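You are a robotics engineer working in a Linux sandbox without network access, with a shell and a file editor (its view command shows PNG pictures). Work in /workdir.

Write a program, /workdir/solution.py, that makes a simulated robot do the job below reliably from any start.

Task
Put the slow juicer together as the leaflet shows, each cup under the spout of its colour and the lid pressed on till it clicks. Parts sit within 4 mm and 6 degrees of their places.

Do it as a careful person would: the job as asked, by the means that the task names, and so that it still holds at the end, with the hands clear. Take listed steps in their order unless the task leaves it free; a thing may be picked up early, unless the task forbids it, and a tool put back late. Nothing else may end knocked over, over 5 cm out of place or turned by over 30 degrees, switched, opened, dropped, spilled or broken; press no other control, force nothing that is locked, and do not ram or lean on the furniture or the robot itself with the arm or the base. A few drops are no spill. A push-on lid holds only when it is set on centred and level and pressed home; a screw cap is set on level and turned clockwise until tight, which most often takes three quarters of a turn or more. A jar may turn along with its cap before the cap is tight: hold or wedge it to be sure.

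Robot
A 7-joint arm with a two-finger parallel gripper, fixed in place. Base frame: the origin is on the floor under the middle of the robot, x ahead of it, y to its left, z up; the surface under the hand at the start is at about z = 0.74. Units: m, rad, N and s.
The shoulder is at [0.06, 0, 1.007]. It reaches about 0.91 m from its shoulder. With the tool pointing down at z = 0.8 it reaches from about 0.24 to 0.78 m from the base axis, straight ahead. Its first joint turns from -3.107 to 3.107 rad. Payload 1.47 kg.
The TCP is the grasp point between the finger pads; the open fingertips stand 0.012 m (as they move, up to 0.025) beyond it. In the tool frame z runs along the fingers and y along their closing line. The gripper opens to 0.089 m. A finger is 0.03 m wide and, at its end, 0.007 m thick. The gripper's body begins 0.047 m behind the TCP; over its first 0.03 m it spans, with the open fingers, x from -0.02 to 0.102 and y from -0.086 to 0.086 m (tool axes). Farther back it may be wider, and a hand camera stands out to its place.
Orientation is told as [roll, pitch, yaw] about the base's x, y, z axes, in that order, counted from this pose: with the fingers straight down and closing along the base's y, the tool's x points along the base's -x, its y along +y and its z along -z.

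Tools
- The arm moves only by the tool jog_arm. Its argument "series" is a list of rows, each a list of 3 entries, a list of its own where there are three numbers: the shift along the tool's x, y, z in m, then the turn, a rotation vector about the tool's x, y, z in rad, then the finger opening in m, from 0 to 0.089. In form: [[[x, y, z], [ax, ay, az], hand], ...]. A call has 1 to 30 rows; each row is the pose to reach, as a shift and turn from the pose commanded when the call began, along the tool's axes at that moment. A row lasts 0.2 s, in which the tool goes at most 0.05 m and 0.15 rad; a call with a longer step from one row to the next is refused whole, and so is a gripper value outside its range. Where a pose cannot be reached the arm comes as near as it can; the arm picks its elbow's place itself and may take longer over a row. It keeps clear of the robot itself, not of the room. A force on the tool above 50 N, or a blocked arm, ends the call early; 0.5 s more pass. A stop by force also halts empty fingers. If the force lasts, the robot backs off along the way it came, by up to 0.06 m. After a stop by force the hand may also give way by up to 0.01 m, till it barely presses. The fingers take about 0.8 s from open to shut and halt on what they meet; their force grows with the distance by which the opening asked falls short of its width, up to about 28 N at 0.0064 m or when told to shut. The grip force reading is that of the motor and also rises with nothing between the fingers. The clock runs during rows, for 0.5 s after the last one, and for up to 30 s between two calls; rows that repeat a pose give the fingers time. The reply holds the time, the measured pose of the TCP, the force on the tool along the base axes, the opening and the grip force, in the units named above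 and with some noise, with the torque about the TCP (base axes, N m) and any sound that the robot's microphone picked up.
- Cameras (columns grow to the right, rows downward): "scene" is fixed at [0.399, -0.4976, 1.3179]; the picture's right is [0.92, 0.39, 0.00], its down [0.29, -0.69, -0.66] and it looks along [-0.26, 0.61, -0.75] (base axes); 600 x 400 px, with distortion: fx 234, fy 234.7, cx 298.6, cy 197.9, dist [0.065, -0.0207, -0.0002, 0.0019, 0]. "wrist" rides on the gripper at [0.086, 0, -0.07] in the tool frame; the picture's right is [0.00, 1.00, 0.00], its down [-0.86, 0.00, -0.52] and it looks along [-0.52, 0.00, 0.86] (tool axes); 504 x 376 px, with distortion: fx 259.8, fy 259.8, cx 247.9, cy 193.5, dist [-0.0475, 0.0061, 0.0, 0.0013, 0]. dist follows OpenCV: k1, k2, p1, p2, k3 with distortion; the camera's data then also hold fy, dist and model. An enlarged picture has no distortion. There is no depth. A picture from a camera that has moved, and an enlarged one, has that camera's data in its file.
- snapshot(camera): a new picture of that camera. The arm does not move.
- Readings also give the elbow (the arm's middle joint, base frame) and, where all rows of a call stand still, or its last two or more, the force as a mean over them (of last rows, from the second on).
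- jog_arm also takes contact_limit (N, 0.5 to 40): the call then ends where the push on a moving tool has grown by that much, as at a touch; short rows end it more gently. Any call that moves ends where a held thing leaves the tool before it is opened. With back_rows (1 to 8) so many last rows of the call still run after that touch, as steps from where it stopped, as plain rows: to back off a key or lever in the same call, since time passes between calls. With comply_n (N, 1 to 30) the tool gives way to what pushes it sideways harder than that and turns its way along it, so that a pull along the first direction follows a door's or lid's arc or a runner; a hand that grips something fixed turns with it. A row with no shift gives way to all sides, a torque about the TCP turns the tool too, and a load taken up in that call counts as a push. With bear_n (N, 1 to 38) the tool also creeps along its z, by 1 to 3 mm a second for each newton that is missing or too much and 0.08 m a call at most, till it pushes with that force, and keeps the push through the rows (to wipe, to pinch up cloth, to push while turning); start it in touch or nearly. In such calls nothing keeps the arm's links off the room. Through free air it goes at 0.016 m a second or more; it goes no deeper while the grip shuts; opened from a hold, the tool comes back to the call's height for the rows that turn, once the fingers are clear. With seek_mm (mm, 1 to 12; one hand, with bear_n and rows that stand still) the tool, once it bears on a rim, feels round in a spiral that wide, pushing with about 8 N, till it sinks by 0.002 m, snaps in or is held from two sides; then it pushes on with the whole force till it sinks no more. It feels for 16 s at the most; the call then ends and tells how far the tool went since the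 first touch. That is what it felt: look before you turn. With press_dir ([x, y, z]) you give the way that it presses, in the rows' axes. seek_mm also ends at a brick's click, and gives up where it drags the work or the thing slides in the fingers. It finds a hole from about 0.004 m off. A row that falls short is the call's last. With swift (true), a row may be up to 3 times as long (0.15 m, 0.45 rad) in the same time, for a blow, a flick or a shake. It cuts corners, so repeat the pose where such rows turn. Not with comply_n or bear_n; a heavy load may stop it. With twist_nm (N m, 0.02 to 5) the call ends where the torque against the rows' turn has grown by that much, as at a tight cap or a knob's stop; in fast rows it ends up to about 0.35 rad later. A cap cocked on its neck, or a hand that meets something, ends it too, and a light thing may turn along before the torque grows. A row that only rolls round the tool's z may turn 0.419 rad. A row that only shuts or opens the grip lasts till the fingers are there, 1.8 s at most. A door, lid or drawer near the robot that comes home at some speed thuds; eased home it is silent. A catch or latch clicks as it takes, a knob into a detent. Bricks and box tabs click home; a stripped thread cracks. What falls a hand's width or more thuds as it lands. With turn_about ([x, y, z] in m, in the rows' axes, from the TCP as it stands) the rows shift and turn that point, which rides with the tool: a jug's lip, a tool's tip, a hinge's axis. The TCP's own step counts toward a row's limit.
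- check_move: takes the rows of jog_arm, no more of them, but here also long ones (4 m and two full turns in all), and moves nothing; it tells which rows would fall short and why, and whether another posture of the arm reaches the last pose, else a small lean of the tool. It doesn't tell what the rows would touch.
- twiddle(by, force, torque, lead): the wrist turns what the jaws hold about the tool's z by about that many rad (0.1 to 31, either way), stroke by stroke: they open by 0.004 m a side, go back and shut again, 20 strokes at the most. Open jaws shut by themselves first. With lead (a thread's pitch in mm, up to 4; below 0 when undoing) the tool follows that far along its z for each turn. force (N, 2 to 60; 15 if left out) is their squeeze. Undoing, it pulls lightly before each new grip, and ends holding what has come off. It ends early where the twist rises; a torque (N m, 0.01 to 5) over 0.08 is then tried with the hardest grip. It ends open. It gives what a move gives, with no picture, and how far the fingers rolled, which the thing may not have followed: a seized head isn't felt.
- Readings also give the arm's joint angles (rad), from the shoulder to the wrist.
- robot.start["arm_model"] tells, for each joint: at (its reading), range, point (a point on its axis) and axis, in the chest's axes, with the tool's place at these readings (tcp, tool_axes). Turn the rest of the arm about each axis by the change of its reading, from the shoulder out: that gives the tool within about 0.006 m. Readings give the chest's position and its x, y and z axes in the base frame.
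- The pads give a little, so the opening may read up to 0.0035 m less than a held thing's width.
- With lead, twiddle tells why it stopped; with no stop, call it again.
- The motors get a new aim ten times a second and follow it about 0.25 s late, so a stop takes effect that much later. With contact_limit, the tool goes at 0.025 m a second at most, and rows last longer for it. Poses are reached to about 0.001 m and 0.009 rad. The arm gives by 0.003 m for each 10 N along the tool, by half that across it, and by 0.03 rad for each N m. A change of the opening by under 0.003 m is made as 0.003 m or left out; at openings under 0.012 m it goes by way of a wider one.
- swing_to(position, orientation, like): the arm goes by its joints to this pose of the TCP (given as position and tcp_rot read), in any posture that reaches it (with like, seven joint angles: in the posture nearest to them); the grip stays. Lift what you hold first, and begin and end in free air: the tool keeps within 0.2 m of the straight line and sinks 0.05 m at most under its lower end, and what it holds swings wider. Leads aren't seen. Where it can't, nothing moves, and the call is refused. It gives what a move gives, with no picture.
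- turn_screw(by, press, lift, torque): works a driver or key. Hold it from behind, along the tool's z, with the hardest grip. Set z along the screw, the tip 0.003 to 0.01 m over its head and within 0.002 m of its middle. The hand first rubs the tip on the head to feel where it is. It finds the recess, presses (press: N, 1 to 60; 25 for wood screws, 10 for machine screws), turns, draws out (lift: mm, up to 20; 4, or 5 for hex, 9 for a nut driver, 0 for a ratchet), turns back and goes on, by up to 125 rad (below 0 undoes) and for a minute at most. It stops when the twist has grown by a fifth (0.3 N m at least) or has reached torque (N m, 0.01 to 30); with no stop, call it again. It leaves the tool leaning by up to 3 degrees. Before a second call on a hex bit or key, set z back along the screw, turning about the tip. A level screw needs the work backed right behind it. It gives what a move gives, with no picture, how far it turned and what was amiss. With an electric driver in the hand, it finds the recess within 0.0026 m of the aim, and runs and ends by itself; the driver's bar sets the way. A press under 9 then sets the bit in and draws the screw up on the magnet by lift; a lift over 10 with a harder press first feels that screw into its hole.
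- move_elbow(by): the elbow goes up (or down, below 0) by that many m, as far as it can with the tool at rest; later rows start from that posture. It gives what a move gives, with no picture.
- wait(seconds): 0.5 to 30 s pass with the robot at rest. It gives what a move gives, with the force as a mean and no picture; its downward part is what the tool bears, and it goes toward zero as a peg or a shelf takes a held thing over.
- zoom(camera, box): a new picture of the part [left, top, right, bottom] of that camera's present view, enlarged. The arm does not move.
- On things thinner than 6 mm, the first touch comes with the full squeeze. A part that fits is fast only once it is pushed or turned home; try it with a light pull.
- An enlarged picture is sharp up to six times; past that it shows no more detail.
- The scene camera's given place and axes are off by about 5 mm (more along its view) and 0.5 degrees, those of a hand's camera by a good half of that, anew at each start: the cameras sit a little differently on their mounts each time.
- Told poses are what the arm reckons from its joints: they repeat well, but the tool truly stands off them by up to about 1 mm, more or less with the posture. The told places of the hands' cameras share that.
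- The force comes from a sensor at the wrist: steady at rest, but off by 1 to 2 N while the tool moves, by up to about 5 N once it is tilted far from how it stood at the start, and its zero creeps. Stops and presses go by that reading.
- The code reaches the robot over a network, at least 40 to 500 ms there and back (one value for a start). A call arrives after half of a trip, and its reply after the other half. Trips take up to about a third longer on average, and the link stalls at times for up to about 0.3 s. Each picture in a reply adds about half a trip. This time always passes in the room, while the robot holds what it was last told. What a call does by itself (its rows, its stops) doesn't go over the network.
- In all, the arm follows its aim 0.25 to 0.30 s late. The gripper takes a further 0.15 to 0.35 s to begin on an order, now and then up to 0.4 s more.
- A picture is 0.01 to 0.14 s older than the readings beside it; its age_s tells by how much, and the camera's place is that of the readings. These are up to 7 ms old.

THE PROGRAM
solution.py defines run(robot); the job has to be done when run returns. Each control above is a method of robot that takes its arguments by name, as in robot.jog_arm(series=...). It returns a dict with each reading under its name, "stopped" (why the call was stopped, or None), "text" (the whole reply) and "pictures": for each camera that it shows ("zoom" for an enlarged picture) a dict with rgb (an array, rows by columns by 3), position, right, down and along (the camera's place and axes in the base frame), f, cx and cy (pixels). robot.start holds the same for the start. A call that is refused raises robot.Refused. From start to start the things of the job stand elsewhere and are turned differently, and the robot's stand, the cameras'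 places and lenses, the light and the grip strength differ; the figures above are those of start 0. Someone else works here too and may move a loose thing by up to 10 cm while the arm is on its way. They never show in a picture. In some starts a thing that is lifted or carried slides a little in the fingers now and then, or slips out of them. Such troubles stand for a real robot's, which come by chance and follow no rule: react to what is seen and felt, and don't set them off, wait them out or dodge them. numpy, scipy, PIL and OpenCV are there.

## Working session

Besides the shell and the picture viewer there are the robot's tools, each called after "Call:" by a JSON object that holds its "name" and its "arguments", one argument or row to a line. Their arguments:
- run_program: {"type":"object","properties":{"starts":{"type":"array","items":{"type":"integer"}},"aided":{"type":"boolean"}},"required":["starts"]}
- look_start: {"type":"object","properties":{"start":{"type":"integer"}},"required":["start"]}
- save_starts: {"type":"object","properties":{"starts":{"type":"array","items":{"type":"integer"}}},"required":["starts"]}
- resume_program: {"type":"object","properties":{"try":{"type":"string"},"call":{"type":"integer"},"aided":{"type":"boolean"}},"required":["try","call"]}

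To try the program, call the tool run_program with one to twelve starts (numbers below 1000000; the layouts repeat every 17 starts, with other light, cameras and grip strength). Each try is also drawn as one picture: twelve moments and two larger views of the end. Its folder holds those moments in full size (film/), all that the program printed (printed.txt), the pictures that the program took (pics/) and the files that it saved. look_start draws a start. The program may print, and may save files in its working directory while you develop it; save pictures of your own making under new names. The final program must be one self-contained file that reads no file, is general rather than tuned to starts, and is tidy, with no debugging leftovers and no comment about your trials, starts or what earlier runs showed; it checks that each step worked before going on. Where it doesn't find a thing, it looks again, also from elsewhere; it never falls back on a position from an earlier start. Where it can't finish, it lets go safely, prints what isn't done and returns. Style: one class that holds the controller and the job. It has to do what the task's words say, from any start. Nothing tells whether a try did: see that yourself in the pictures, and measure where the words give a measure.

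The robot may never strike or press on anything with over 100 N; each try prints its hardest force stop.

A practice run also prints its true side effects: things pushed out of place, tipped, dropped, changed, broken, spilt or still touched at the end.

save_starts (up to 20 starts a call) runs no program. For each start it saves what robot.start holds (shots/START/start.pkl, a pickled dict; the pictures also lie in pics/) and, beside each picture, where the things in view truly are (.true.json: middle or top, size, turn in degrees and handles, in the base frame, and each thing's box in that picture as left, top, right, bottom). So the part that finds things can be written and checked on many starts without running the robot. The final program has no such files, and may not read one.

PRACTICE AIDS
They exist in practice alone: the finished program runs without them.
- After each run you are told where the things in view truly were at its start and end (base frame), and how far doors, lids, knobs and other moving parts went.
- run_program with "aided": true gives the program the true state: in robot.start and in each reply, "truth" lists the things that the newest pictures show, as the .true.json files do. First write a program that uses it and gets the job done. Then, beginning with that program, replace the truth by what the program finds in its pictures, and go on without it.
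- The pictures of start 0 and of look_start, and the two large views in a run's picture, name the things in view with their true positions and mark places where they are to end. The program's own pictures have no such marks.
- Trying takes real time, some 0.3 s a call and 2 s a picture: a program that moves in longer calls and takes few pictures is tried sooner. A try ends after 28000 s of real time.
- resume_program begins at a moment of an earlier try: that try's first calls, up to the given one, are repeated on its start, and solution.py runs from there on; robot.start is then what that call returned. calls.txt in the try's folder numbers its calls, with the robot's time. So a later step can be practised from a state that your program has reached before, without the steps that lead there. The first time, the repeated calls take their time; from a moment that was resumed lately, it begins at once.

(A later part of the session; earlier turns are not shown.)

View /workdir/dev/m_scene0.png

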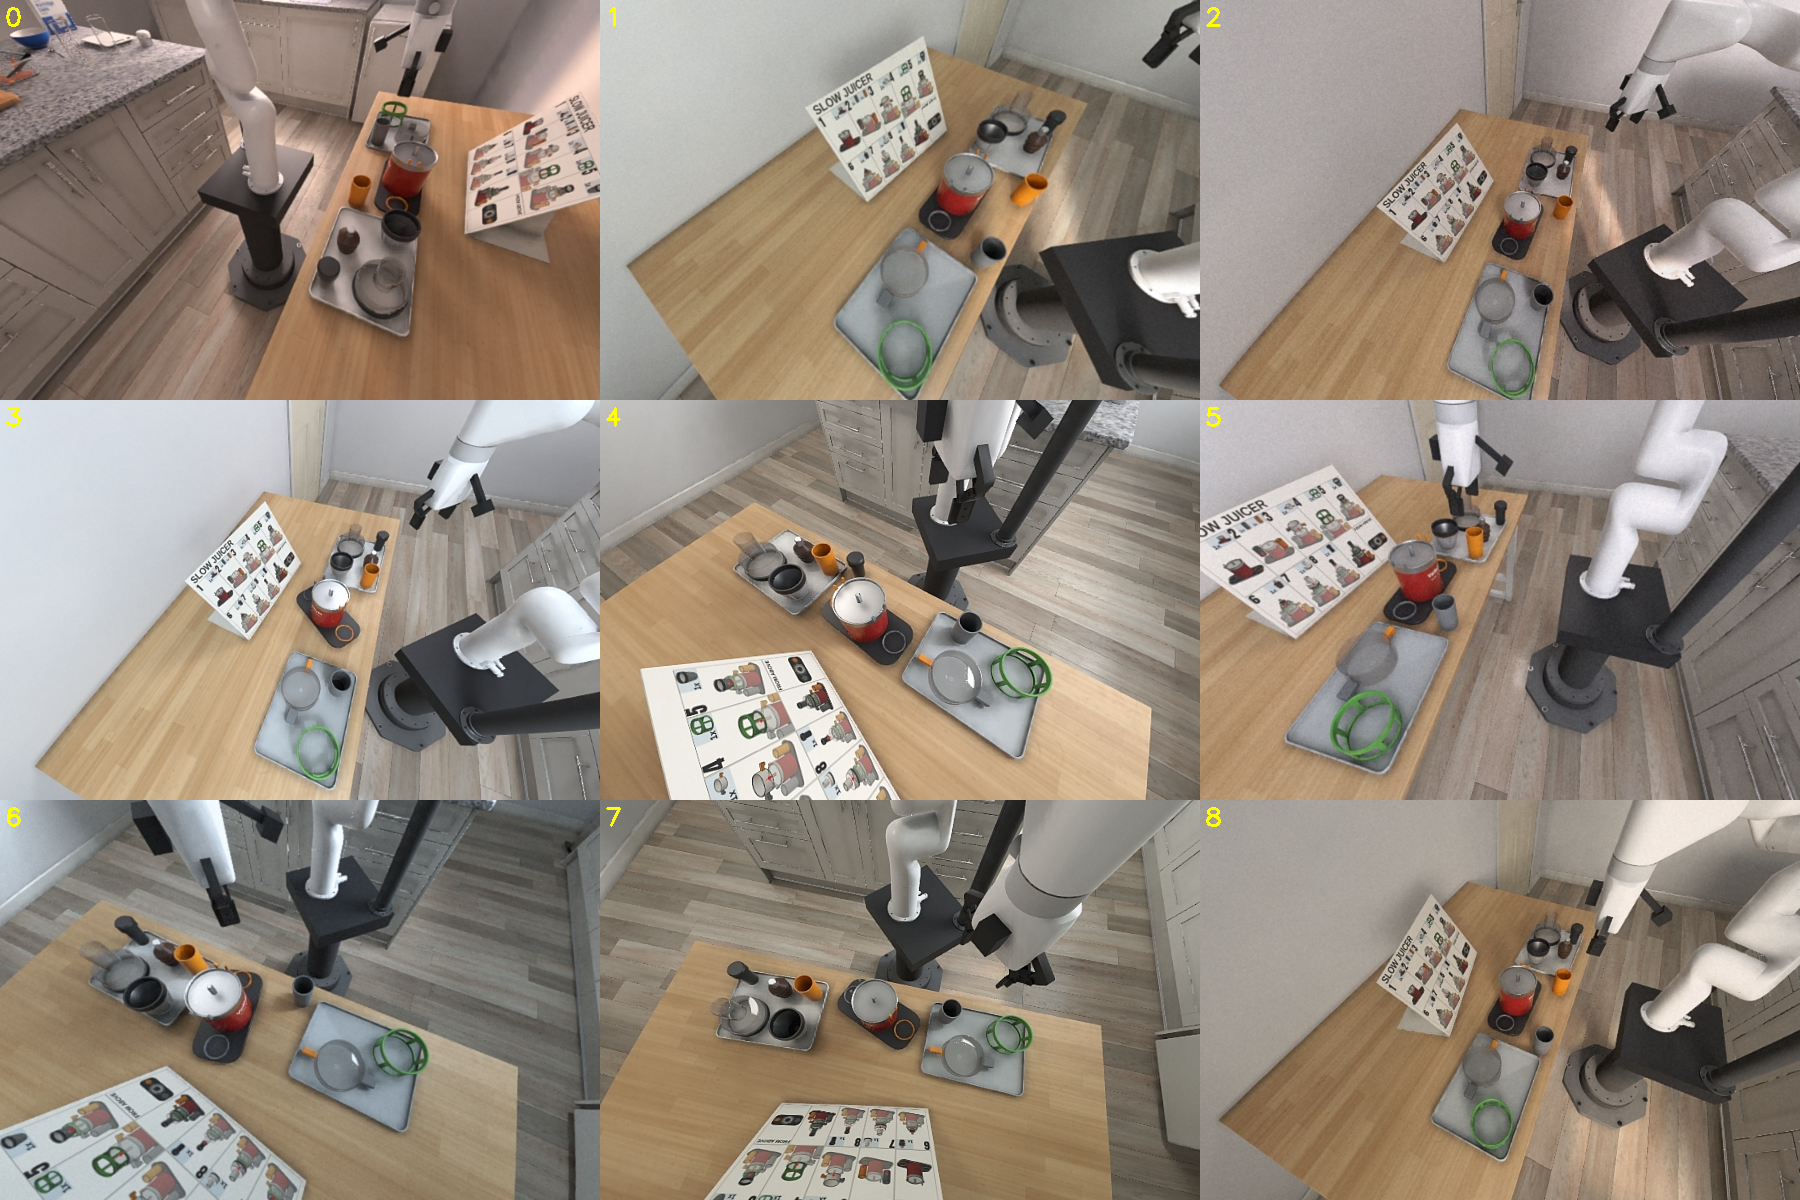

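View /workdir/dev/m_wrist0.png

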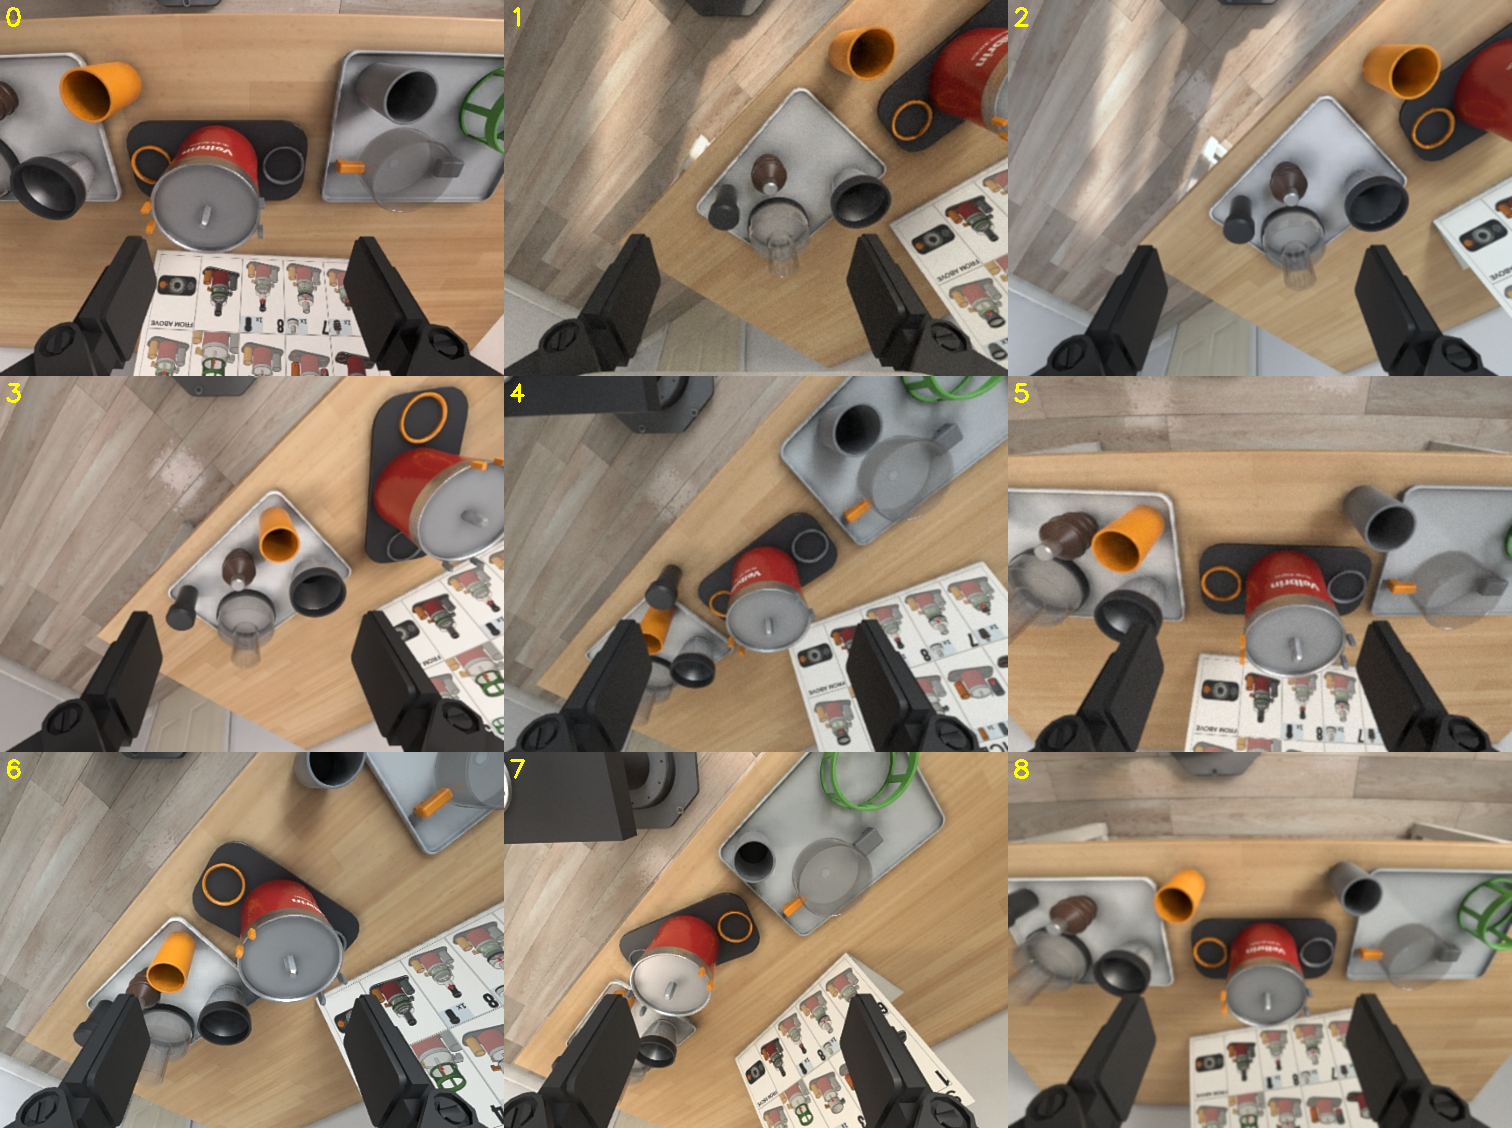

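View /workdir/dev/m_scene1.png

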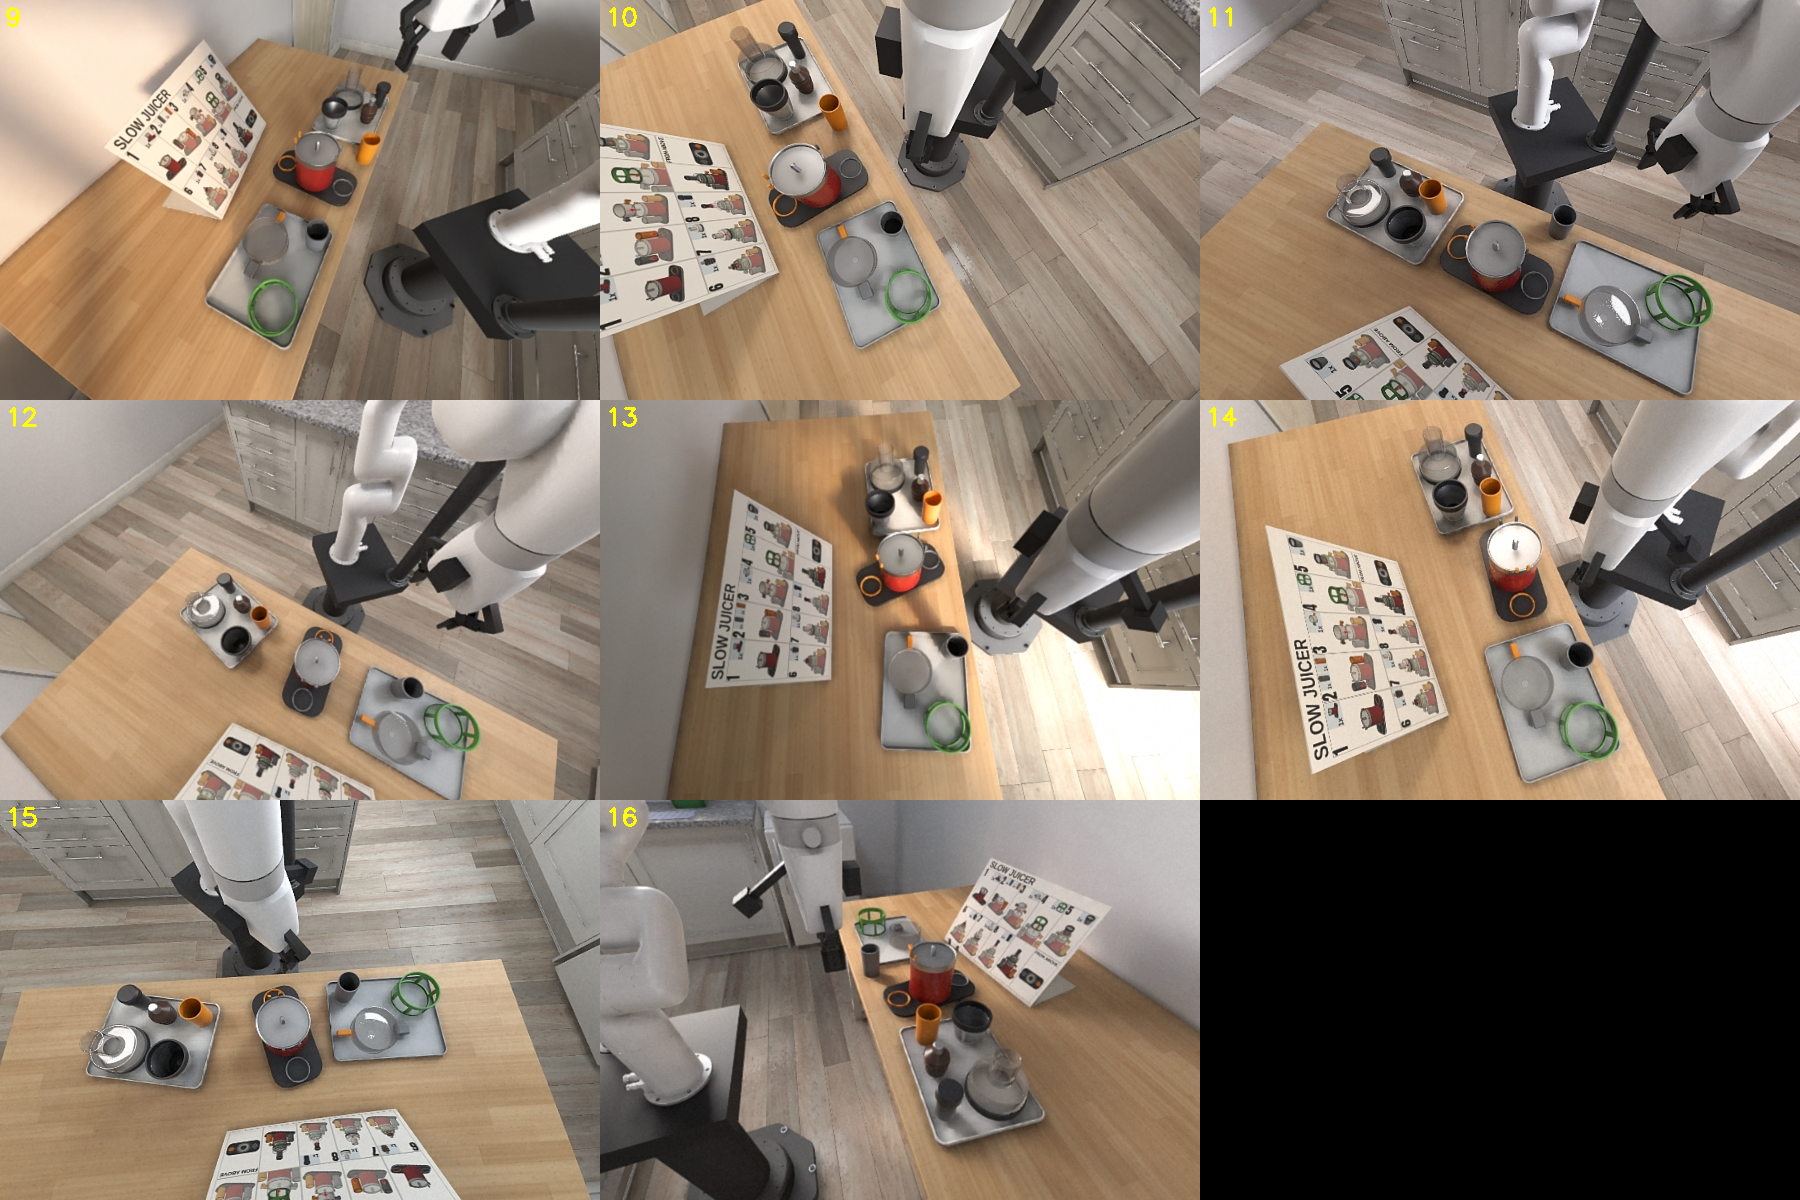

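```bash
cd /workdir && tail -n +100 dev/truths.txt
```

```text
9 [0.3589, 0.2924, 1.1114] [0.002, -0.002, 0.0] [0.0517 0.6494 1.3178] [-0.0, -0.0001, 1.007]
     juicer motor base [0.421, 0.453, 0.823] [0.276, 0.136, 0.166] 41.0 0 0.74
     juice cup [0.435, 0.26, 0.787] [0.058, 0.058, 0.095] -91.0 0 0.74
     pulp cup [0.211, 0.537, 0.792] [0.058, 0.058, 0.095] -45.0 0 0.745
     juicing bowl [0.252, 0.662, 0.774] [0.192, 0.116, 0.058] -45.0 0 0.745
     wiper cage [0.098, 0.686, 0.779] [0.106, 0.106, 0.068] -45.0 0 0.745
     strainer basket [0.631, 0.294, 0.786] [0.094, 0.094, 0.082] -45.0 0 0.745
     auger [0.603, 0.161, 0.79] [0.062, 0.062, 0.091] -45.0 0 0.745
     pusher [0.663, 0.078, 0.789] [0.052, 0.052, 0.088] -45.0 0 0.745
     feed chute lid [0.735, 0.172, 0.807] [0.125, 0.125, 0.125] -45.0 0 0.745
10 [0.059, 0.4777, 1.0686] [-0.002, 0.002, -0.002] [0.0502 0.6492 1.3178] [-0.0001, 0.0001, 1.0069]
     juicer motor base [0.32, 0.54, 0.823] [0.276, 0.136, 0.166] 48.0 0 0.74
     juice cup [0.339, 0.329, 0.787] [0.058, 0.058, 0.095] -157.0 0 0.74
     pulp cup [0.086, 0.594, 0.792] [0.058, 0.058, 0.095] -115.0 0 0.745
     juicing bowl [0.157, 0.703, 0.774] [0.192, 0.116, 0.058] -49.0 0 0.745
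     wiper cage [0.005, 0.738, 0.779] [0.106, 0.106, 0.068] -49.0 0 0.745
     strainer basket [0.514, 0.342, 0.786] [0.094, 0.094, 0.082] -45.0 0 0.745
     auger [0.478, 0.24, 0.79] [0.062, 0.062, 0.091] 35.0 0 0.745
     pusher [0.547, 0.125, 0.789] [0.052, 0.052, 0.088] -45.0 0 0.745
     feed chute lid [0.619, 0.22, 0.807] [0.125, 0.125, 0.125] -45.0 0 0.745
     grey drying tray [0.098, 0.705, 0.746] [0.3, 0.23, 0.013] -49.0 0 0.74
11 [0.0691, 0.495, 1.0684] [0.0, 0.0, 0.0] [0.3994 0.6484 1.4783] [-0.0001, -0.0, 1.0071]
     juicer motor base [0.336, 0.436, 0.823] [0.276, 0.136, 0.166] -47.0 0 0.74
     juice cup [0.431, 0.223, 0.792] [0.058, 0.058, 0.095] 161.0 0 0.745
     pulp cup [0.148, 0.399, 0.787] [0.058, 0.058, 0.095] 76.0 0 0.74
     juicing bowl [0.146, 0.626, 0.774] [0.192, 0.116, 0.058] -45.0 0 0.745
     wiper cage [-0.008, 0.651, 0.779] [0.106, 0.106, 0.068] -45.0 0 0.745
     strainer basket [0.511, 0.286, 0.786] [0.094, 0.094, 0.082] -47.0 0 0.745
     auger [0.478, 0.153, 0.79] [0.062, 0.062, 0.091] -47.0 0 0.745
     pusher [0.534, 0.068, 0.789] [0.052, 0.052, 0.088] -47.0 0 0.745
     feed chute lid [0.61, 0.16, 0.807] [0.125, 0.125, 0.125] -47.0 0 0.745
     grey drying tray [0.087, 0.624, 0.746] [0.3, 0.23, 0.013] -45.0 0 0.74
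12 [0.1206, 0.4017, 1.1263] [0.0, 0.0, 0.0] [0.3996 0.4985 1.4782] [-0.0001, -0.0001, 1.0071]
     juicer motor base [0.327, 0.42, 0.823] [0.276, 0.136, 0.166] -128.0 0 0.74
     juice cup [0.46, 0.223, 0.792] [0.058, 0.058, 0.095] -58.0 0 0.745
     pulp cup [0.086, 0.55, 0.792] [0.058, 0.058, 0.095] -68.0 0 0.745
     juicing bowl [0.162, 0.651, 0.774] [0.192, 0.116, 0.058] -41.0 0 0.745
     wiper cage [0.007, 0.665, 0.779] [0.106, 0.106, 0.068] -41.0 0 0.745
     strainer basket [0.548, 0.285, 0.786] [0.094, 0.094, 0.082] 31.0 0 0.745
     auger [0.517, 0.147, 0.79] [0.062, 0.062, 0.091] -58.0 0 0.745
     pusher [0.558, 0.053, 0.789] [0.052, 0.052, 0.088] -58.0 0 0.745
     feed chute lid [0.649, 0.129, 0.807] [0.125, 0.125, 0.125] -58.0 0 0.745
13 [0.1596, 0.4396, 1.134] [0.0, 0.0, 0.0] [0.2207 0.6492 1.4774] [0.0001, 0.0002, 1.0071]
     juicer motor base [0.42, 0.406, 0.823] [0.276, 0.136, 0.166] 65.0 0 0.74
     juice cup [0.476, 0.185, 0.792] [0.058, 0.058, 0.095] -138.0 0 0.745
     pulp cup [0.159, 0.499, 0.792] [0.058, 0.058, 0.095] -52.0 0 0.745
     juicing bowl [0.214, 0.618, 0.774] [0.192, 0.116, 0.058] -52.0 0 0.745
     wiper cage [0.064, 0.661, 0.779] [0.106, 0.106, 0.068] -52.0 0 0.745
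     strainer basket [0.6, 0.289, 0.786] [0.094, 0.094, 0.082] 6.0 0 0.745
     auger [0.556, 0.14, 0.79] [0.062, 0.062, 0.091] -43.0 0 0.745
     pusher [0.619, 0.059, 0.789] [0.052, 0.052, 0.088] -43.0 0 0.745
     feed chute lid [0.688, 0.156, 0.807] [0.125, 0.125, 0.125] -43.0 0 0.745
     grey drying tray [0.156, 0.623, 0.746] [0.3, 0.23, 0.013] -52.0 0 0.74
14 [0.181, 0.386, 1.053] [0.0, 0.0, 0.0] [0.2205 0.6489 1.478 ] [0.0001, 0.0001, 1.007]
     juicer motor base [0.328, 0.334, 0.823] [0.276, 0.136, 0.166] 129.0 0 0.74
     juice cup [0.465, 0.18, 0.792] [0.058, 0.058, 0.095] -123.0 0 0.745
     pulp cup [0.103, 0.489, 0.792] [0.058, 0.058, 0.095] -90.0 0 0.745
     juicing bowl [0.18, 0.587, 0.774] [0.192, 0.116, 0.058] -47.0 0 0.745
     wiper cage [0.026, 0.616, 0.779] [0.106, 0.106, 0.068] -47.0 0 0.745
     strainer basket [0.558, 0.237, 0.786] [0.094, 0.094, 0.082] -43.0 0 0.745
     auger [0.534, 0.103, 0.79] [0.062, 0.062, 0.091] -43.0 0 0.745
     pusher [0.597, 0.022, 0.789] [0.052, 0.052, 0.088] -43.0 0 0.745
     feed chute lid [0.666, 0.119, 0.807] [0.125, 0.125, 0.125] -43.0 0 0.745
     grey drying tray [0.121, 0.587, 0.746] [0.3, 0.23, 0.013] -47.0 0 0.74
15 [0.2588, 0.4634, 1.0933] [0.0, 0.0, 0.0] [0.3991 0.6492 1.4775] [-0.0002, -0.0, 1.007]
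     juicer motor base [0.302, 0.523, 0.823] [0.276, 0.136, 0.166] -120.0 0 0.74
     juice cup [0.422, 0.317, 0.792] [0.058, 0.058, 0.095] -56.0 0 0.745
     pulp cup [0.105, 0.572, 0.792] [0.058, 0.058, 0.095] -45.0 0 0.745
     juicing bowl [0.146, 0.697, 0.774] [0.192, 0.116, 0.058] -45.0 0 0.745
     wiper cage [-0.008, 0.721, 0.779] [0.106, 0.106, 0.068] -45.0 0 0.745
     strainer basket [0.542, 0.361, 0.786] [0.094, 0.094, 0.082] -142.0 0 0.745
     auger [0.481, 0.243, 0.79] [0.062, 0.062, 0.091] -56.0 0 0.745
     pusher [0.5, 0.164, 0.789] [0.052, 0.052, 0.088] -167.0 0 0.745
     feed chute lid [0.613, 0.228, 0.807] [0.125, 0.125, 0.125] -56.0 0 0.745
16 [0.4226, -0.0898, 1.0714] [0.002, 0.0, 0.0] [ 0.4008 -0.4975  1.319 ] [0.0003, -0.0, 1.007]
     juicer motor base [0.698, 0.103, 0.823] [0.276, 0.136, 0.166] -172.0 0 0.74
     juice cup [0.621, -0.064, 0.792] [0.058, 0.058, 0.095] -55.0 0 0.745
     pulp cup [0.555, 0.249, 0.787] [0.058, 0.058, 0.095] 29.0 0 0.74
     juicing bowl [0.717, 0.389, 0.774] [0.192, 0.116, 0.058] -90.0 0 0.745
     wiper cage [0.625, 0.515, 0.779] [0.106, 0.106, 0.068] -90.0 0 0.745
     strainer basket [0.724, -0.086, 0.786] [0.094, 0.094, 0.082] -93.0 0 0.745
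     auger [0.606, -0.155, 0.79] [0.062, 0.062, 0.091] -93.0 0 0.745
     pusher [0.585, -0.255, 0.789] [0.052, 0.052, 0.088] -93.0 0 0.745
     feed chute lid [0.704, -0.245, 0.807] [0.125, 0.125, 0.125] -93.0 0 0.745
     white drying tray [0.668, -0.171, 0.746] [0.3, 0.23, 0.013] -93.0 0 0.74
```

```bash
cd /workdir && cat > dev/base.py <<'E'
import numpy as np, cv2, pickle
from scipy.spatial.transform import Rotation as Rot
R0=np.diag([-1.,1.,-1.])
def down(yaw): return Rot.from_euler('z',yaw).as_matrix()@R0
class B:
    def __init__(s,robot):
        s.r=robot; s.last=robot.start
        s.p=np.array(robot.start['position']); s.R=Rot.from_euler('xyz',robot.start['tcp_rot']).as_matrix()@R0
        s.g=min(robot.start['finger_gap'],0.089); s.n=0
    def sync(s):
        s.p=np.array(s.last['position']); s.R=Rot.from_euler('xyz',s.last['tcp_rot']).as_matrix()@R0
    def go(s,p=None,R=None,g=None,step=0.04,hold=0,**kw):
        p=s.p if p is None else np.array(p,float); R=s.R if R is None else R
        if g is not None: s.g=g
        d=s.R.T@(p-s.p); w=Rot.from_matrix(s.R.T@R).as_rotvec()
        n=int(max(1,np.ceil(np.linalg.norm(d)/step),np.ceil(np.linalg.norm(w)/0.14)))
        if n+hold>30:
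            k=(30-hold)/n*0.99
            s.go(s.p+(p-s.p)*k,s.R@Rot.from_rotvec(w*k).as_matrix(),step=step,**kw)
            if s.last['stopped']: return s.last
            return s.go(p,R,step=step,hold=hold,**kw)
        rows=[[list(d*i/n),list(w*i/n),s.g] for i in range(1,n+1)]
        rows+= [rows[-1]]*hold
        s.last=s.r.jog_arm(series=rows,**kw)
        s.p,s.R=p,R
        if s.last['stopped']: s.sync()
        print('go',np.round(p,4),'->',s.last['position'],s.last['tcp_rot'],'F',s.last['wrist_force'],'T',s.last['wrist_torque'],'gap',s.last['finger_gap'],s.last['grip_force'],s.last['stopped'],s.last.get('sound'))
        return s.last
    def save(s,name,pic):
        cv2.imwrite(name+'.png',pic['rgb'][:,:,::-1]); pickle.dump(pic,open(name+'.pkl','wb'))
E
cat dev/base.py > solution.py; cat >> solution.py <<'E'
def run(robot):
    b=B(robot)
    print(robot.start['truth'])
    T={t['name']:np.array(t['centre']) for t in robot.start['truth']}
    r=robot.zoom(camera='scene',box=[200,30,360,140]); b.save('leaf_a',r['pictures']['zoom']); print(r['text']); print(r.keys())
    r=robot.zoom(camera='scene',box=[210,100,360,210]); b.save('leaf_b',r['pictures']['zoom'])
    r=b.go([0.45,0.40,1.1],down(0.8)); print(r['text']); print(r['pictures'].keys())
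    r=robot.snapshot(camera='wrist'); b.save('w0',r['pictures']['wrist'])
    r=robot.zoom(camera='wrist',box=[130,180,380,376]); b.save('leaf_c',r['pictures']['zoom'])
    print({k:v for k,v in r['pictures']['zoom'].items() if k!='rgb'}, r['pictures']['zoom']['rgb'].shape)
E
```

```text
(no output)
```

Call:
{"name": "run_program", "arguments": {
  "starts": [1],
  "aided": true
}}

```text
start 1: the program ran to its end; ended at 5 s after 5 calls; force stops 0; side effects: none; picture: runs/002_start1/film.png
truly, at the start (base frame, m): juicer motor base middle [0.345, 0.43, 0.823], turned -45.0 degrees; juice cup middle [0.318, 0.237, 0.787], turned -21.0 degrees; pulp cup middle [0.157, 0.417, 0.787], turned 36.0 degrees; juicing bowl middle [0.146, 0.626, 0.774], turned -45.0 degrees; wiper cage middle [-0.008, 0.651, 0.779], turned -45.0 degrees; strainer basket middle [0.536, 0.274, 0.786], turned -64.0 degrees; auger middle [0.501, 0.125, 0.79], turned -39.0 degrees; pusher middle [0.559, 0.05, 0.789], turned -97.0 degrees; feed chute lid middle [0.632, 0.15, 0.807], turned -39.0 degrees; white drying tray middle [0.551, 0.164, 0.746], turned -39.0 degrees
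truly, at the end (base frame, m): juicer motor base middle [0.345, 0.43, 0.823], turned -45.0 degrees; juice cup middle [0.318, 0.237, 0.787], turned -21.0 degrees; pulp cup middle [0.157, 0.417, 0.787], turned 36.0 degrees; juicing bowl middle [0.146, 0.626, 0.774], turned -45.0 degrees; wiper cage middle [-0.008, 0.651, 0.779], turned -45.0 degrees; strainer basket middle [0.536, 0.274, 0.786], turned -64.0 degrees; auger middle [0.501, 0.125, 0.79], turned -39.0 degrees; pusher middle [0.559, 0.05, 0.789], turned -97.0 degrees; feed chute lid middle [0.632, 0.15, 0.807], turned -39.0 degrees; slow juicer leaflet middle [0.579, 0.608, 0.873], turned -50.0 degrees; white drying tray middle [0.551, 0.164, 0.746], turned -39.0 degrees
[{'name': 'juicer motor base', 'centre': [0.345, 0.43, 0.823], 'size': [0.276, 0.136, 0.166], 'yaw': -45.0, 'tilt': 0, 'foot_top_z': [0.74, 0.906]}, {'name': 'juice cup', 'centre': [0.318, 0.237, 0.787], 'size': [0.058, 0.058, 0.095], 'yaw': -21.0, 'tilt': 0, 'foot_top_z': [0.74, 0.835]}, {'name': 'pulp cup', 'centre': [0.157, 0.417, 0.787], 'size': [0.058, 0.058, 0.095], 'yaw': 36.0, 'tilt': 0, 'foot_top_z': [0.74, 0.835]}, {'name': 'juicing bowl', 'centre': [0.146, 0.626, 0.774], 'size': [0.192, 0.116, 0.058], 'yaw': -45.0, 'tilt': 0, 'foot_top_z': [0.745, 0.803]}, {'name': 'wiper cage', 'centre': [-0.008, 0.651, 0.779], 'size': [0.106, 0.106, 0.068], 'yaw': -45.0, 'tilt': 0, 'foot_top_z': [0.745, 0.813]}, {'name': 'strainer basket', 'centre': [0.536, 0.274, 0.786], 'size': [0.094, 0.094, 0.082], 'yaw': -64.0, 'tilt': 0, 'foot_top_z': [0.745, 0.827]}, {'name': 'auger', 'centre': [0.501, 0.125, 0.79], 'size': [0.062, 0.062, 0.091], 'yaw': -39.0, 'tilt': 0, 'foot_top_z': [0.745, 0.836]}, {'name': 'pusher', 'centre': [0.559, 0.05, 0.789], 'size':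 [0.052, 0.052, 0.088], 'yaw': -97.0, 'tilt': 0, 'foot_top_z': [0.745, 0.833]}, {'name': 'feed chute lid', 'centre': [0.632, 0.15, 0.807], 'size': [0.125, 0.125, 0.125], 'yaw': -39.0, 'tilt': 0, 'foot_top_z': [0.745, 0.87]}, {'name': 'white drying tray', 'centre': [0.551, 0.164, 0.746], 'size': [0.3, 0.23, 0.013], 'yaw': -39.0, 'tilt': 0, 'foot_top_z': [0.74, 0.753]}]
3.76 times; it has an f, cx and cy of its own
dict_keys(['stopped', 'text', '3.76 times; it has an f, cx and cy of its own', 'truth', 'pictures'])
go [0.45 0.4  1.1 ] -> [0.4504, 0.3994, 1.1014] [0.005, -0.002, 0.798] F [0.1, 0.4, 0.5] T [-0.05, 0.02, 0.01] gap 0.0887 0.0 None None
time: 3.8
position: [0.4504, 0.3994, 1.1014]
tcp_rot: [0.005, -0.002, 0.798]
wrist_force: [0.1, 0.4, 0.5]
wrist_torque: [-0.05, 0.02, 0.01]
finger_gap: 0.0887
grip_force: 0.0
joint angles: [0.473, 0.333, 0.424, 1.257, -0.129, 1.576, -3.063]
elbow: [0.176, 0.084, 1.2682]
joints allow a turn about the tool's z of: [6.283, 0.0]
chest position: [-0.0001, 0.0001, 1.007]
chest axes: [[1.0, -0.0001, 0.0001], [0.0001, 1.0, 0.0], [-0.0001, 0.0, 1.0]]
dict_keys([])
{'position': array([0.3896, 0.3374, 1.1701]), 'right': array([-0.7164,  0.6976,  0.0069]), 'down': array([0.5993, 0.6102, 0.5183]), 'along': array([ 0.3573,  0.3755, -0.8552]), 'f': 482.9, 'cx': 238.8, 'cy': 25.3, 'age_s': 0.042} (376, 504, 3)
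```

```bash
cd /workdir && ls -R runs/002_start1; cat runs/002_start1/calls.txt
```

```text
runs/002_start1:
calls.txt
film
film.png
leaf_a.pkl
leaf_a.png
leaf_b.pkl
leaf_b.png
leaf_c.pkl
leaf_c.png
pics
printed.txt
solution.py
w0.pkl
w0.png

runs/002_start1/film:
00_0s.png
01_0s.png
02_0s.png
03_0s.png
04_0s.png
05_0s.png
06_5s.png
07_5s.png
08_5s.png
09_5s.png
10_5s.png
11_5s.png

runs/002_start1/pics:
000_scene.json
000_scene.png
000_wrist.json
000_wrist.png
001_zoom.json
001_zoom.png
002_zoom.json
002_zoom.png
004_wrist.json
004_wrist.png
005_zoom.json
005_zoom.png
1 0.1 s zoom
2 0.5 s zoom
3 3.8 s jog_arm
4 4.0 s snapshot
5 4.4 s zoom
```

View /workdir/runs/002_start1/leaf_a.png

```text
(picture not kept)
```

View /workdir/runs/002_start1/leaf_c.png

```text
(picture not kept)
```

View /workdir/runs/002_start1/film.png

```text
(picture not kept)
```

```bash
cd /workdir && cat >> dev/base.py <<'E'
CAMP=np.array([0.086,0,-0.07]); CAMA=np.array([-0.5177,0,0.8555])
def proj(pic,P):
    q=np.atleast_2d(P)-pic['position']
    x=q@pic['right']/(q@pic['along']); y=q@pic['down']/(q@pic['along'])
    if 'dist' in pic:
        k1,k2,p1,p2,k3=pic['dist']; r2=x*x+y*y; k=1+k1*r2+k2*r2**2+k3*r2**3
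        x,y=x*k+2*p1*x*y+p2*(r2+2*x*x), y*k+p1*(r2+2*y*y)+2*p2*x*y
    return np.stack([pic['cx']+pic['f']*x,pic['cy']+pic.get('fy',pic['f'])*y],-1)
def zoom_at(b,P,rad,cam='wrist',pic=None):
    if pic is None: pic=b.r.snapshot(camera=cam)['pictures'][cam]
    u=proj(pic,P)[0]; d=(P-pic['position'])@pic['along']; h=pic['f']*rad/d
    H,W=pic['rgb'].shape[:2]; w=h*W/H
    box=[max(0,u[0]-w),max(0,u[1]-h),min(W,u[0]+w),min(H,u[1]+h)]
    return b.r.zoom(camera=cam,box=[float(x) for x in box])['pictures']['zoom']
E
cat dev/base.py > solution.py; cat >> solution.py <<'E'
def run(robot):
    b=B(robot)
    T={t['name']:np.array(t['centre']) for t in robot.start['truth']}
    b.go([0.42,0.42,1.1],down(0.70),hold=2)
    r=robot.snapshot(camera='wrist'); b.save('w0',r['pictures']['wrist'])
    for i,x in enumerate([150,220,290]):
        for j,y in enumerate([200,270]):
            r=robot.zoom(camera='wrist',box=[x,y,x+100,y+75]); b.save(f'leaf_{i}{j}',r['pictures']['zoom'])
    for n in ['juicer motor base','juicing bowl','wiper cage','pulp cup','juice cup','strainer basket','auger','pusher','feed chute lid']:
        P=T[n]; az=np.arctan2(P[1],P[0])
        for k,rel in enumerate([0.3,1.8]):
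            R=down(az-rel)
            top=1.0 if 'base' not in n else 1.02
            h=top+0.07-P[2]
            p=P-R@CAMA*(h/CAMA[2])-R@CAMP
            b.go(p,R,hold=2)
            b.save(n.replace(' ','_')+str(k),zoom_at(b,P,0.08 if n in('juicer motor base','juicing bowl','feed chute lid') else 0.06))
E
```

```text
(no output)
```

Call:
{"name": "run_program", "arguments": {
  "starts": [1],
  "aided": true
}}

```text
start 1: the program ran to its end; ended at 79 s after 62 calls; force stops 0; side effects: none; picture: runs/003_start1/film.png
truly, at the start (base frame, m): juicer motor base middle [0.345, 0.43, 0.823], turned -45.0 degrees; juice cup middle [0.318, 0.237, 0.787], turned -21.0 degrees; pulp cup middle [0.157, 0.417, 0.787], turned 36.0 degrees; juicing bowl middle [0.146, 0.626, 0.774], turned -45.0 degrees; wiper cage middle [-0.008, 0.651, 0.779], turned -45.0 degrees; strainer basket middle [0.536, 0.274, 0.786], turned -64.0 degrees; auger middle [0.501, 0.125, 0.79], turned -39.0 degrees; pusher middle [0.559, 0.05, 0.789], turned -97.0 degrees; feed chute lid middle [0.632, 0.15, 0.807], turned -39.0 degrees; white drying tray middle [0.551, 0.164, 0.746], turned -39.0 degrees
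truly, at the end (base frame, m): juicer motor base middle [0.345, 0.43, 0.823], turned -45.0 degrees; juice cup middle [0.318, 0.237, 0.787], turned -21.0 degrees; pulp cup middle [0.157, 0.417, 0.787], turned 36.0 degrees; juicing bowl middle [0.146, 0.626, 0.774], turned -45.0 degrees; wiper cage middle [-0.008, 0.651, 0.779], turned -45.0 degrees; strainer basket middle [0.536, 0.274, 0.786], turned -64.0 degrees; auger middle [0.501, 0.125, 0.79], turned -39.0 degrees; pusher middle [0.559, 0.05, 0.789], turned -97.0 degrees; feed chute lid middle [0.632, 0.15, 0.807], turned -39.0 degrees; white drying tray middle [0.551, 0.164, 0.746], turned -39.0 degrees; slow juicer leaflet middle [0.579, 0.608, 0.873], turned -50.0 degrees
.3873, 1.0204] [0.0, -0.002, 0.593] F [0.2, 0.5, 0.4] T [-0.08, 0.04, 0.0] gap 0.0887 0.1 None None
go [0.2983 0.4894 1.02  ] -> [0.2982, 0.4895, 1.02] [-0.002, -0.002, -0.906] F [0.1, 0.1, 0.4] T [-0.01, 0.0, 0.01] gap 0.0887 0.0 None None
go [0.099  0.5456 1.    ] -> [0.0985, 0.5457, 1.0008] [0.002, 0.004, 1.042] F [0.3, 0.1, 0.2] T [-0.02, 0.05, 0.0] gap 0.0887 0.1 None None
go [0.0625 0.6672 1.    ] -> [0.0623, 0.6672, 1.0002] [-0.002, 0.002, -0.457] F [-0.1, 0.2, 0.3] T [-0.03, -0.02, 0.01] gap 0.0887 0.1 None None
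go [-0.0336  0.5646  1.    ] -> [-0.034, 0.5651, 1.0004] [0.0, 0.0, 1.281] F [-0.1, 0.6, 0.0] T [-0.1, -0.03, 0.01] gap 0.0887 0.0 None None
go [-0.096   0.6704  1.    ] -> [-0.0917, 0.6622, 0.9997] [0.002, 0.002, -0.115] F [0.4, 0.1, 0.3] T [-0.02, 0.05, 0.01] gap 0.0887 0.1 None None
go [0.1047 0.3497 1.    ] -> [0.1407, 0.3636, 0.9992] [0.0, -0.005, 1.012] F [0.4, 0.1, 0.7] T [-0.01, 0.05, 0.0] gap 0.0887 0.2 None None
go [0.0861 0.4644 1.    ] -> [0.1105, 0.4759, 0.9999] [0.0, 0.003, -0.485] F [0.4, 0.0, 0.0] T [0.01, 0.05, 0.0] gap 0.0887 0.0 None None
go [0.2376 0.2085 1.    ] -> [0.2874, 0.2368, 0.9988] [0.003, -0.002, 0.444] F [0.1, 0.3, 0.4] T [-0.03, 0.03, 0.01] gap 0.0887 0.1 None None
go [0.2839 0.3151 1.    ] -> [0.323, 0.3474, 0.9993] [0.002, 0.003, -1.054] F [0.5, 0.2, 0.2] T [-0.03, 0.07, 0.01] gap 0.0887 0.1 None None
go [0.4514 0.2593 1.    ] -> [0.4946, 0.3097, 0.9986] [0.0, 0.003, 0.277] F [0.1, 0.3, 0.4] T [-0.05, 0.01, 0.01] gap 0.0887 0.0 None None
go [0.5153 0.3573 1.    ] -> [0.5483, 0.4134, 0.9987] [-0.003, 0.0, -1.223] F [0.1, 0.7, 0.8] T [-0.11, 0.03, 0.01] gap 0.0887 0.1 None None
go [0.4177 0.1296 1.    ] -> [0.4745, 0.1769, 0.998] [0.0, 0.0, 0.049] F [0.3, 0.5, 0.1] T [-0.08, 0.05, 0.01] gap 0.0887 0.1 None None
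go [0.4997 0.2084 1.    ] -> [0.5482, 0.2634, 0.9984] [-0.002, 0.007, -1.452] F [0.2, 0.4, 0.4] T [-0.07, 0.03, 0.02] gap 0.0887 0.1 None None
go [0.4768 0.0676 1.    ] -> [0.5398, 0.121, 0.9983] [0.003, 0.005, -0.11] F [0.0, 0.0, 0.7] T [-0.01, -0.01, 0.01] gap 0.0887 0.0 None None
go [0.5707 0.1332 1.    ] -> [0.6266, 0.1959, 0.9981] [-0.004, 0.0, -1.606] F [-0.4, 0.1, 0.4] T [-0.02, -0.06, 0.02] gap 0.0887 0.0 None None
go [0.559  0.1549 1.    ] -> [0.6123, 0.2161, 0.9981] [0.002, 0.002, 0.038] F [-0.2, 0.1, 0.5] T [-0.01, -0.03, 0.01] gap 0.0887 0.0 None None
go [0.6317 0.2232 1.    ] -> [0.6763, 0.2912, 0.9978] [0.005, 0.005, -1.466] F [0.2, 0.7, 0.4] T [-0.1, 0.03, 0.01] gap 0.0887 0.0 None None
```

```bash
cd /workdir/runs/003_start1 && python3 -c "
import cv2,numpy as np
ims=[[cv2.imread(f'leaf_{i}{j}.png')[::-1,::-1] for i in (2,1,0)] for j in (1,0)]
cv2.imwrite('/workdir/dev/a.png',np.vstack([np.hstack([cv2.resize(x,(504,376)) for x in r]) for r in ims]))
ns=['juicer motor base','juicing bowl','wiper cage']
cv2.imwrite('/workdir/dev/b.png',np.vstack([np.hstack([cv2.resize(cv2.imread(n.replace(' ','_')+str(k)+'.png'),(504,376)) for n in ns]) for k in (0,1)]))
"; head -5 printed.txt
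```

```text
go [0.42 0.42 1.1 ] -> [0.4199, 0.42, 1.1002] [0.0, -0.002, 0.698] F [0.0, 0.2, 0.3] T [-0.04, -0.01, 0.01] gap 0.0887 0.2 None None
go [0.2824 0.3877 1.02  ] -> [0.2819, 0.3873, 1.0204] [0.0, -0.002, 0.593] F [0.2, 0.5, 0.4] T [-0.08, 0.04, 0.0] gap 0.0887 0.1 None None
go [0.2983 0.4894 1.02  ] -> [0.2982, 0.4895, 1.02] [-0.002, -0.002, -0.906] F [0.1, 0.1, 0.4] T [-0.01, 0.0, 0.01] gap 0.0887 0.0 None None
go [0.099  0.5456 1.    ] -> [0.0985, 0.5457, 1.0008] [0.002, 0.004, 1.042] F [0.3, 0.1, 0.2] T [-0.02, 0.05, 0.0] gap 0.0887 0.1 None None
go [0.0625 0.6672 1.    ] -> [0.0623, 0.6672, 1.0002] [-0.002, 0.002, -0.457] F [-0.1, 0.2, 0.3] T [-0.03, -0.02, 0.01] gap 0.0887 0.1 None None
```

View /workdir/dev/a.png

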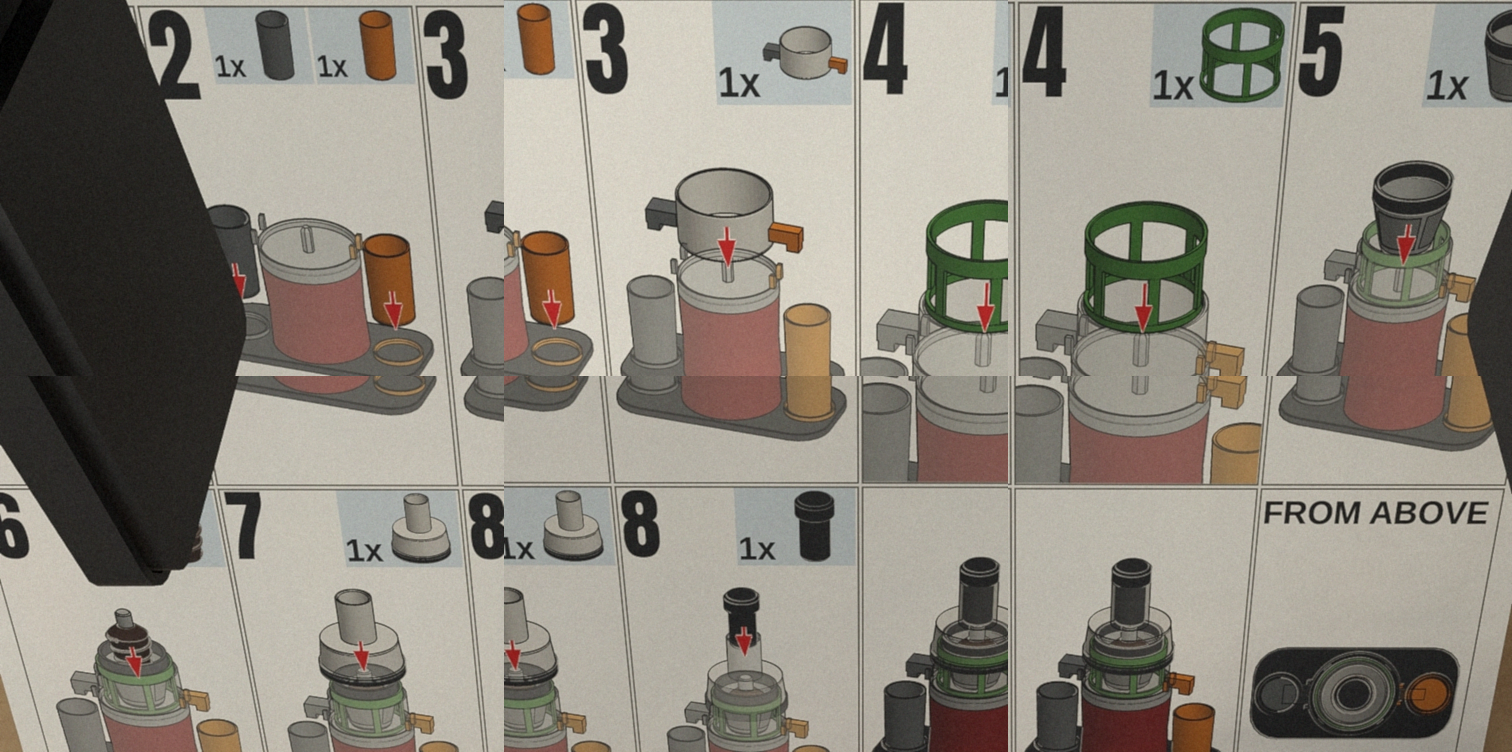

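View /workdir/dev/b.png

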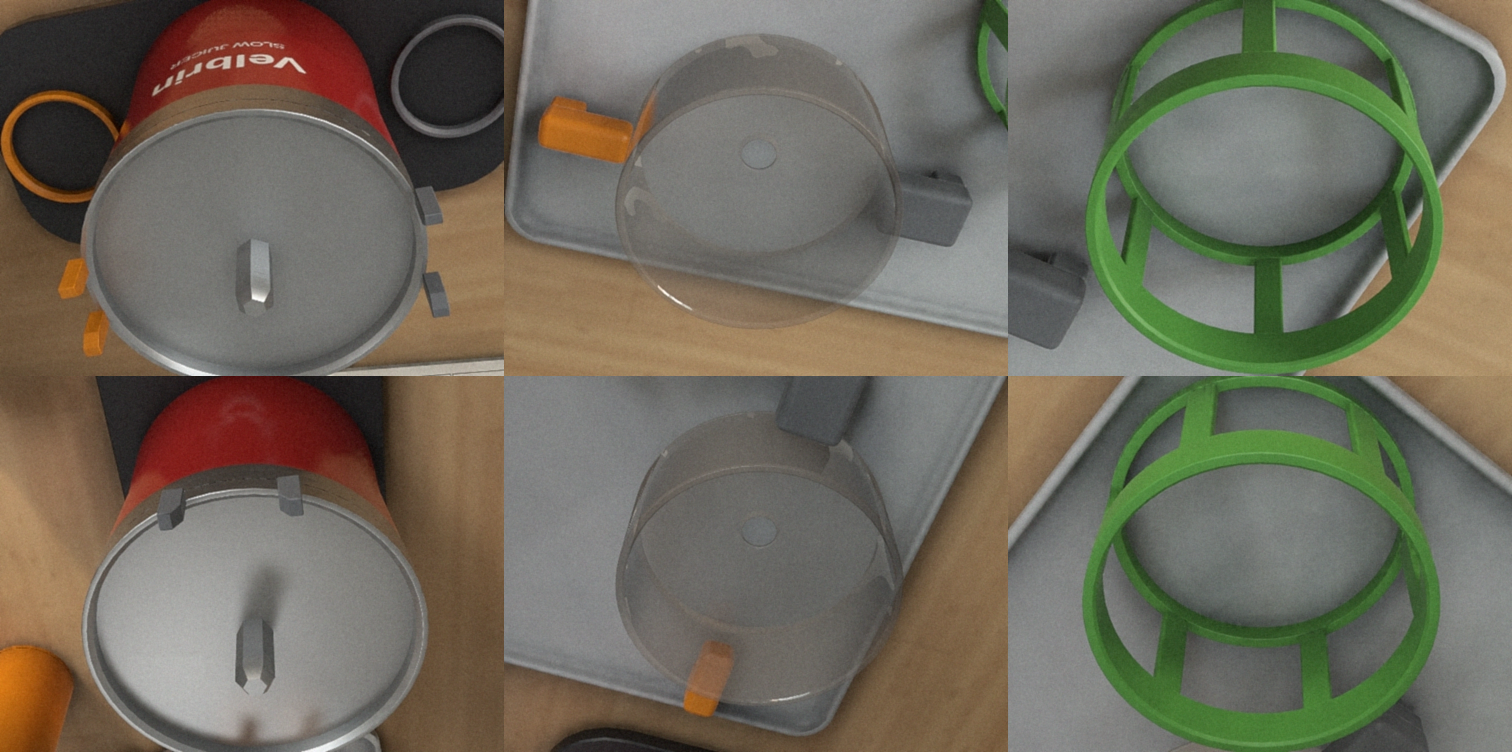

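```bash
cd /workdir && python3 - <<'E'
import re
s=open('dev/base.py').read()
s=s.replace("        if s.last['stopped']: s.sync()\n","""        Rm=Rot.from_euler('xyz',s.last['tcp_rot']).as_matrix()@R0
        if s.last['stopped'] or np.linalg.norm(s.last['position']-s.p)>0.006 or Rot.from_matrix(Rm.T@s.R).magnitude()>0.04:
            s.sync(); print('SYNC',s.last['text'])
""")
open('dev/base.py','w').write(s)
E
cat dev/base.py > solution.py; cat >> solution.py <<'E'
def run(robot):
    b=B(robot)
    T={t['name']:np.array(t['centre']) for t in robot.start['truth']}
    b.go([0.42,0.3,1.1],down(0.30),hold=2)
    for n in ['juice cup','strainer basket','auger','pusher','feed chute lid','juicer motor base','pulp cup','juicing bowl','wiper cage']:
        P=T[n]; az=np.arctan2(P[1],P[0])
        for k,(rel,tilt) in enumerate([(0.5,-0.54),(0.5,0.45)]):
            R=down(az-rel)@Rot.from_euler('y',-tilt).as_matrix()
            top=1.0 if 'base' not in n else 1.04
            a=R@CAMA
            if k==0: d=(top+0.06-P[2])/-a[2]
            else: d=0.36 if 'base' not in n else 0.38
            p=P-a*d-R@CAMP
            print(n,k,a,p)
            if p[2]<0.95: p[2]=0.95
            b.go(p,R,hold=2)
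            b.save(n.replace(' ','_')+str(k),zoom_at(b,P,0.11 if n=='juicer motor base' else 0.08 if n in('juicing bowl','feed chute lid') else 0.06))
        b.go(b.p+[0,0,1.08-b.p[2]],down(az-0.5))
E
```

```text
(no output)
```

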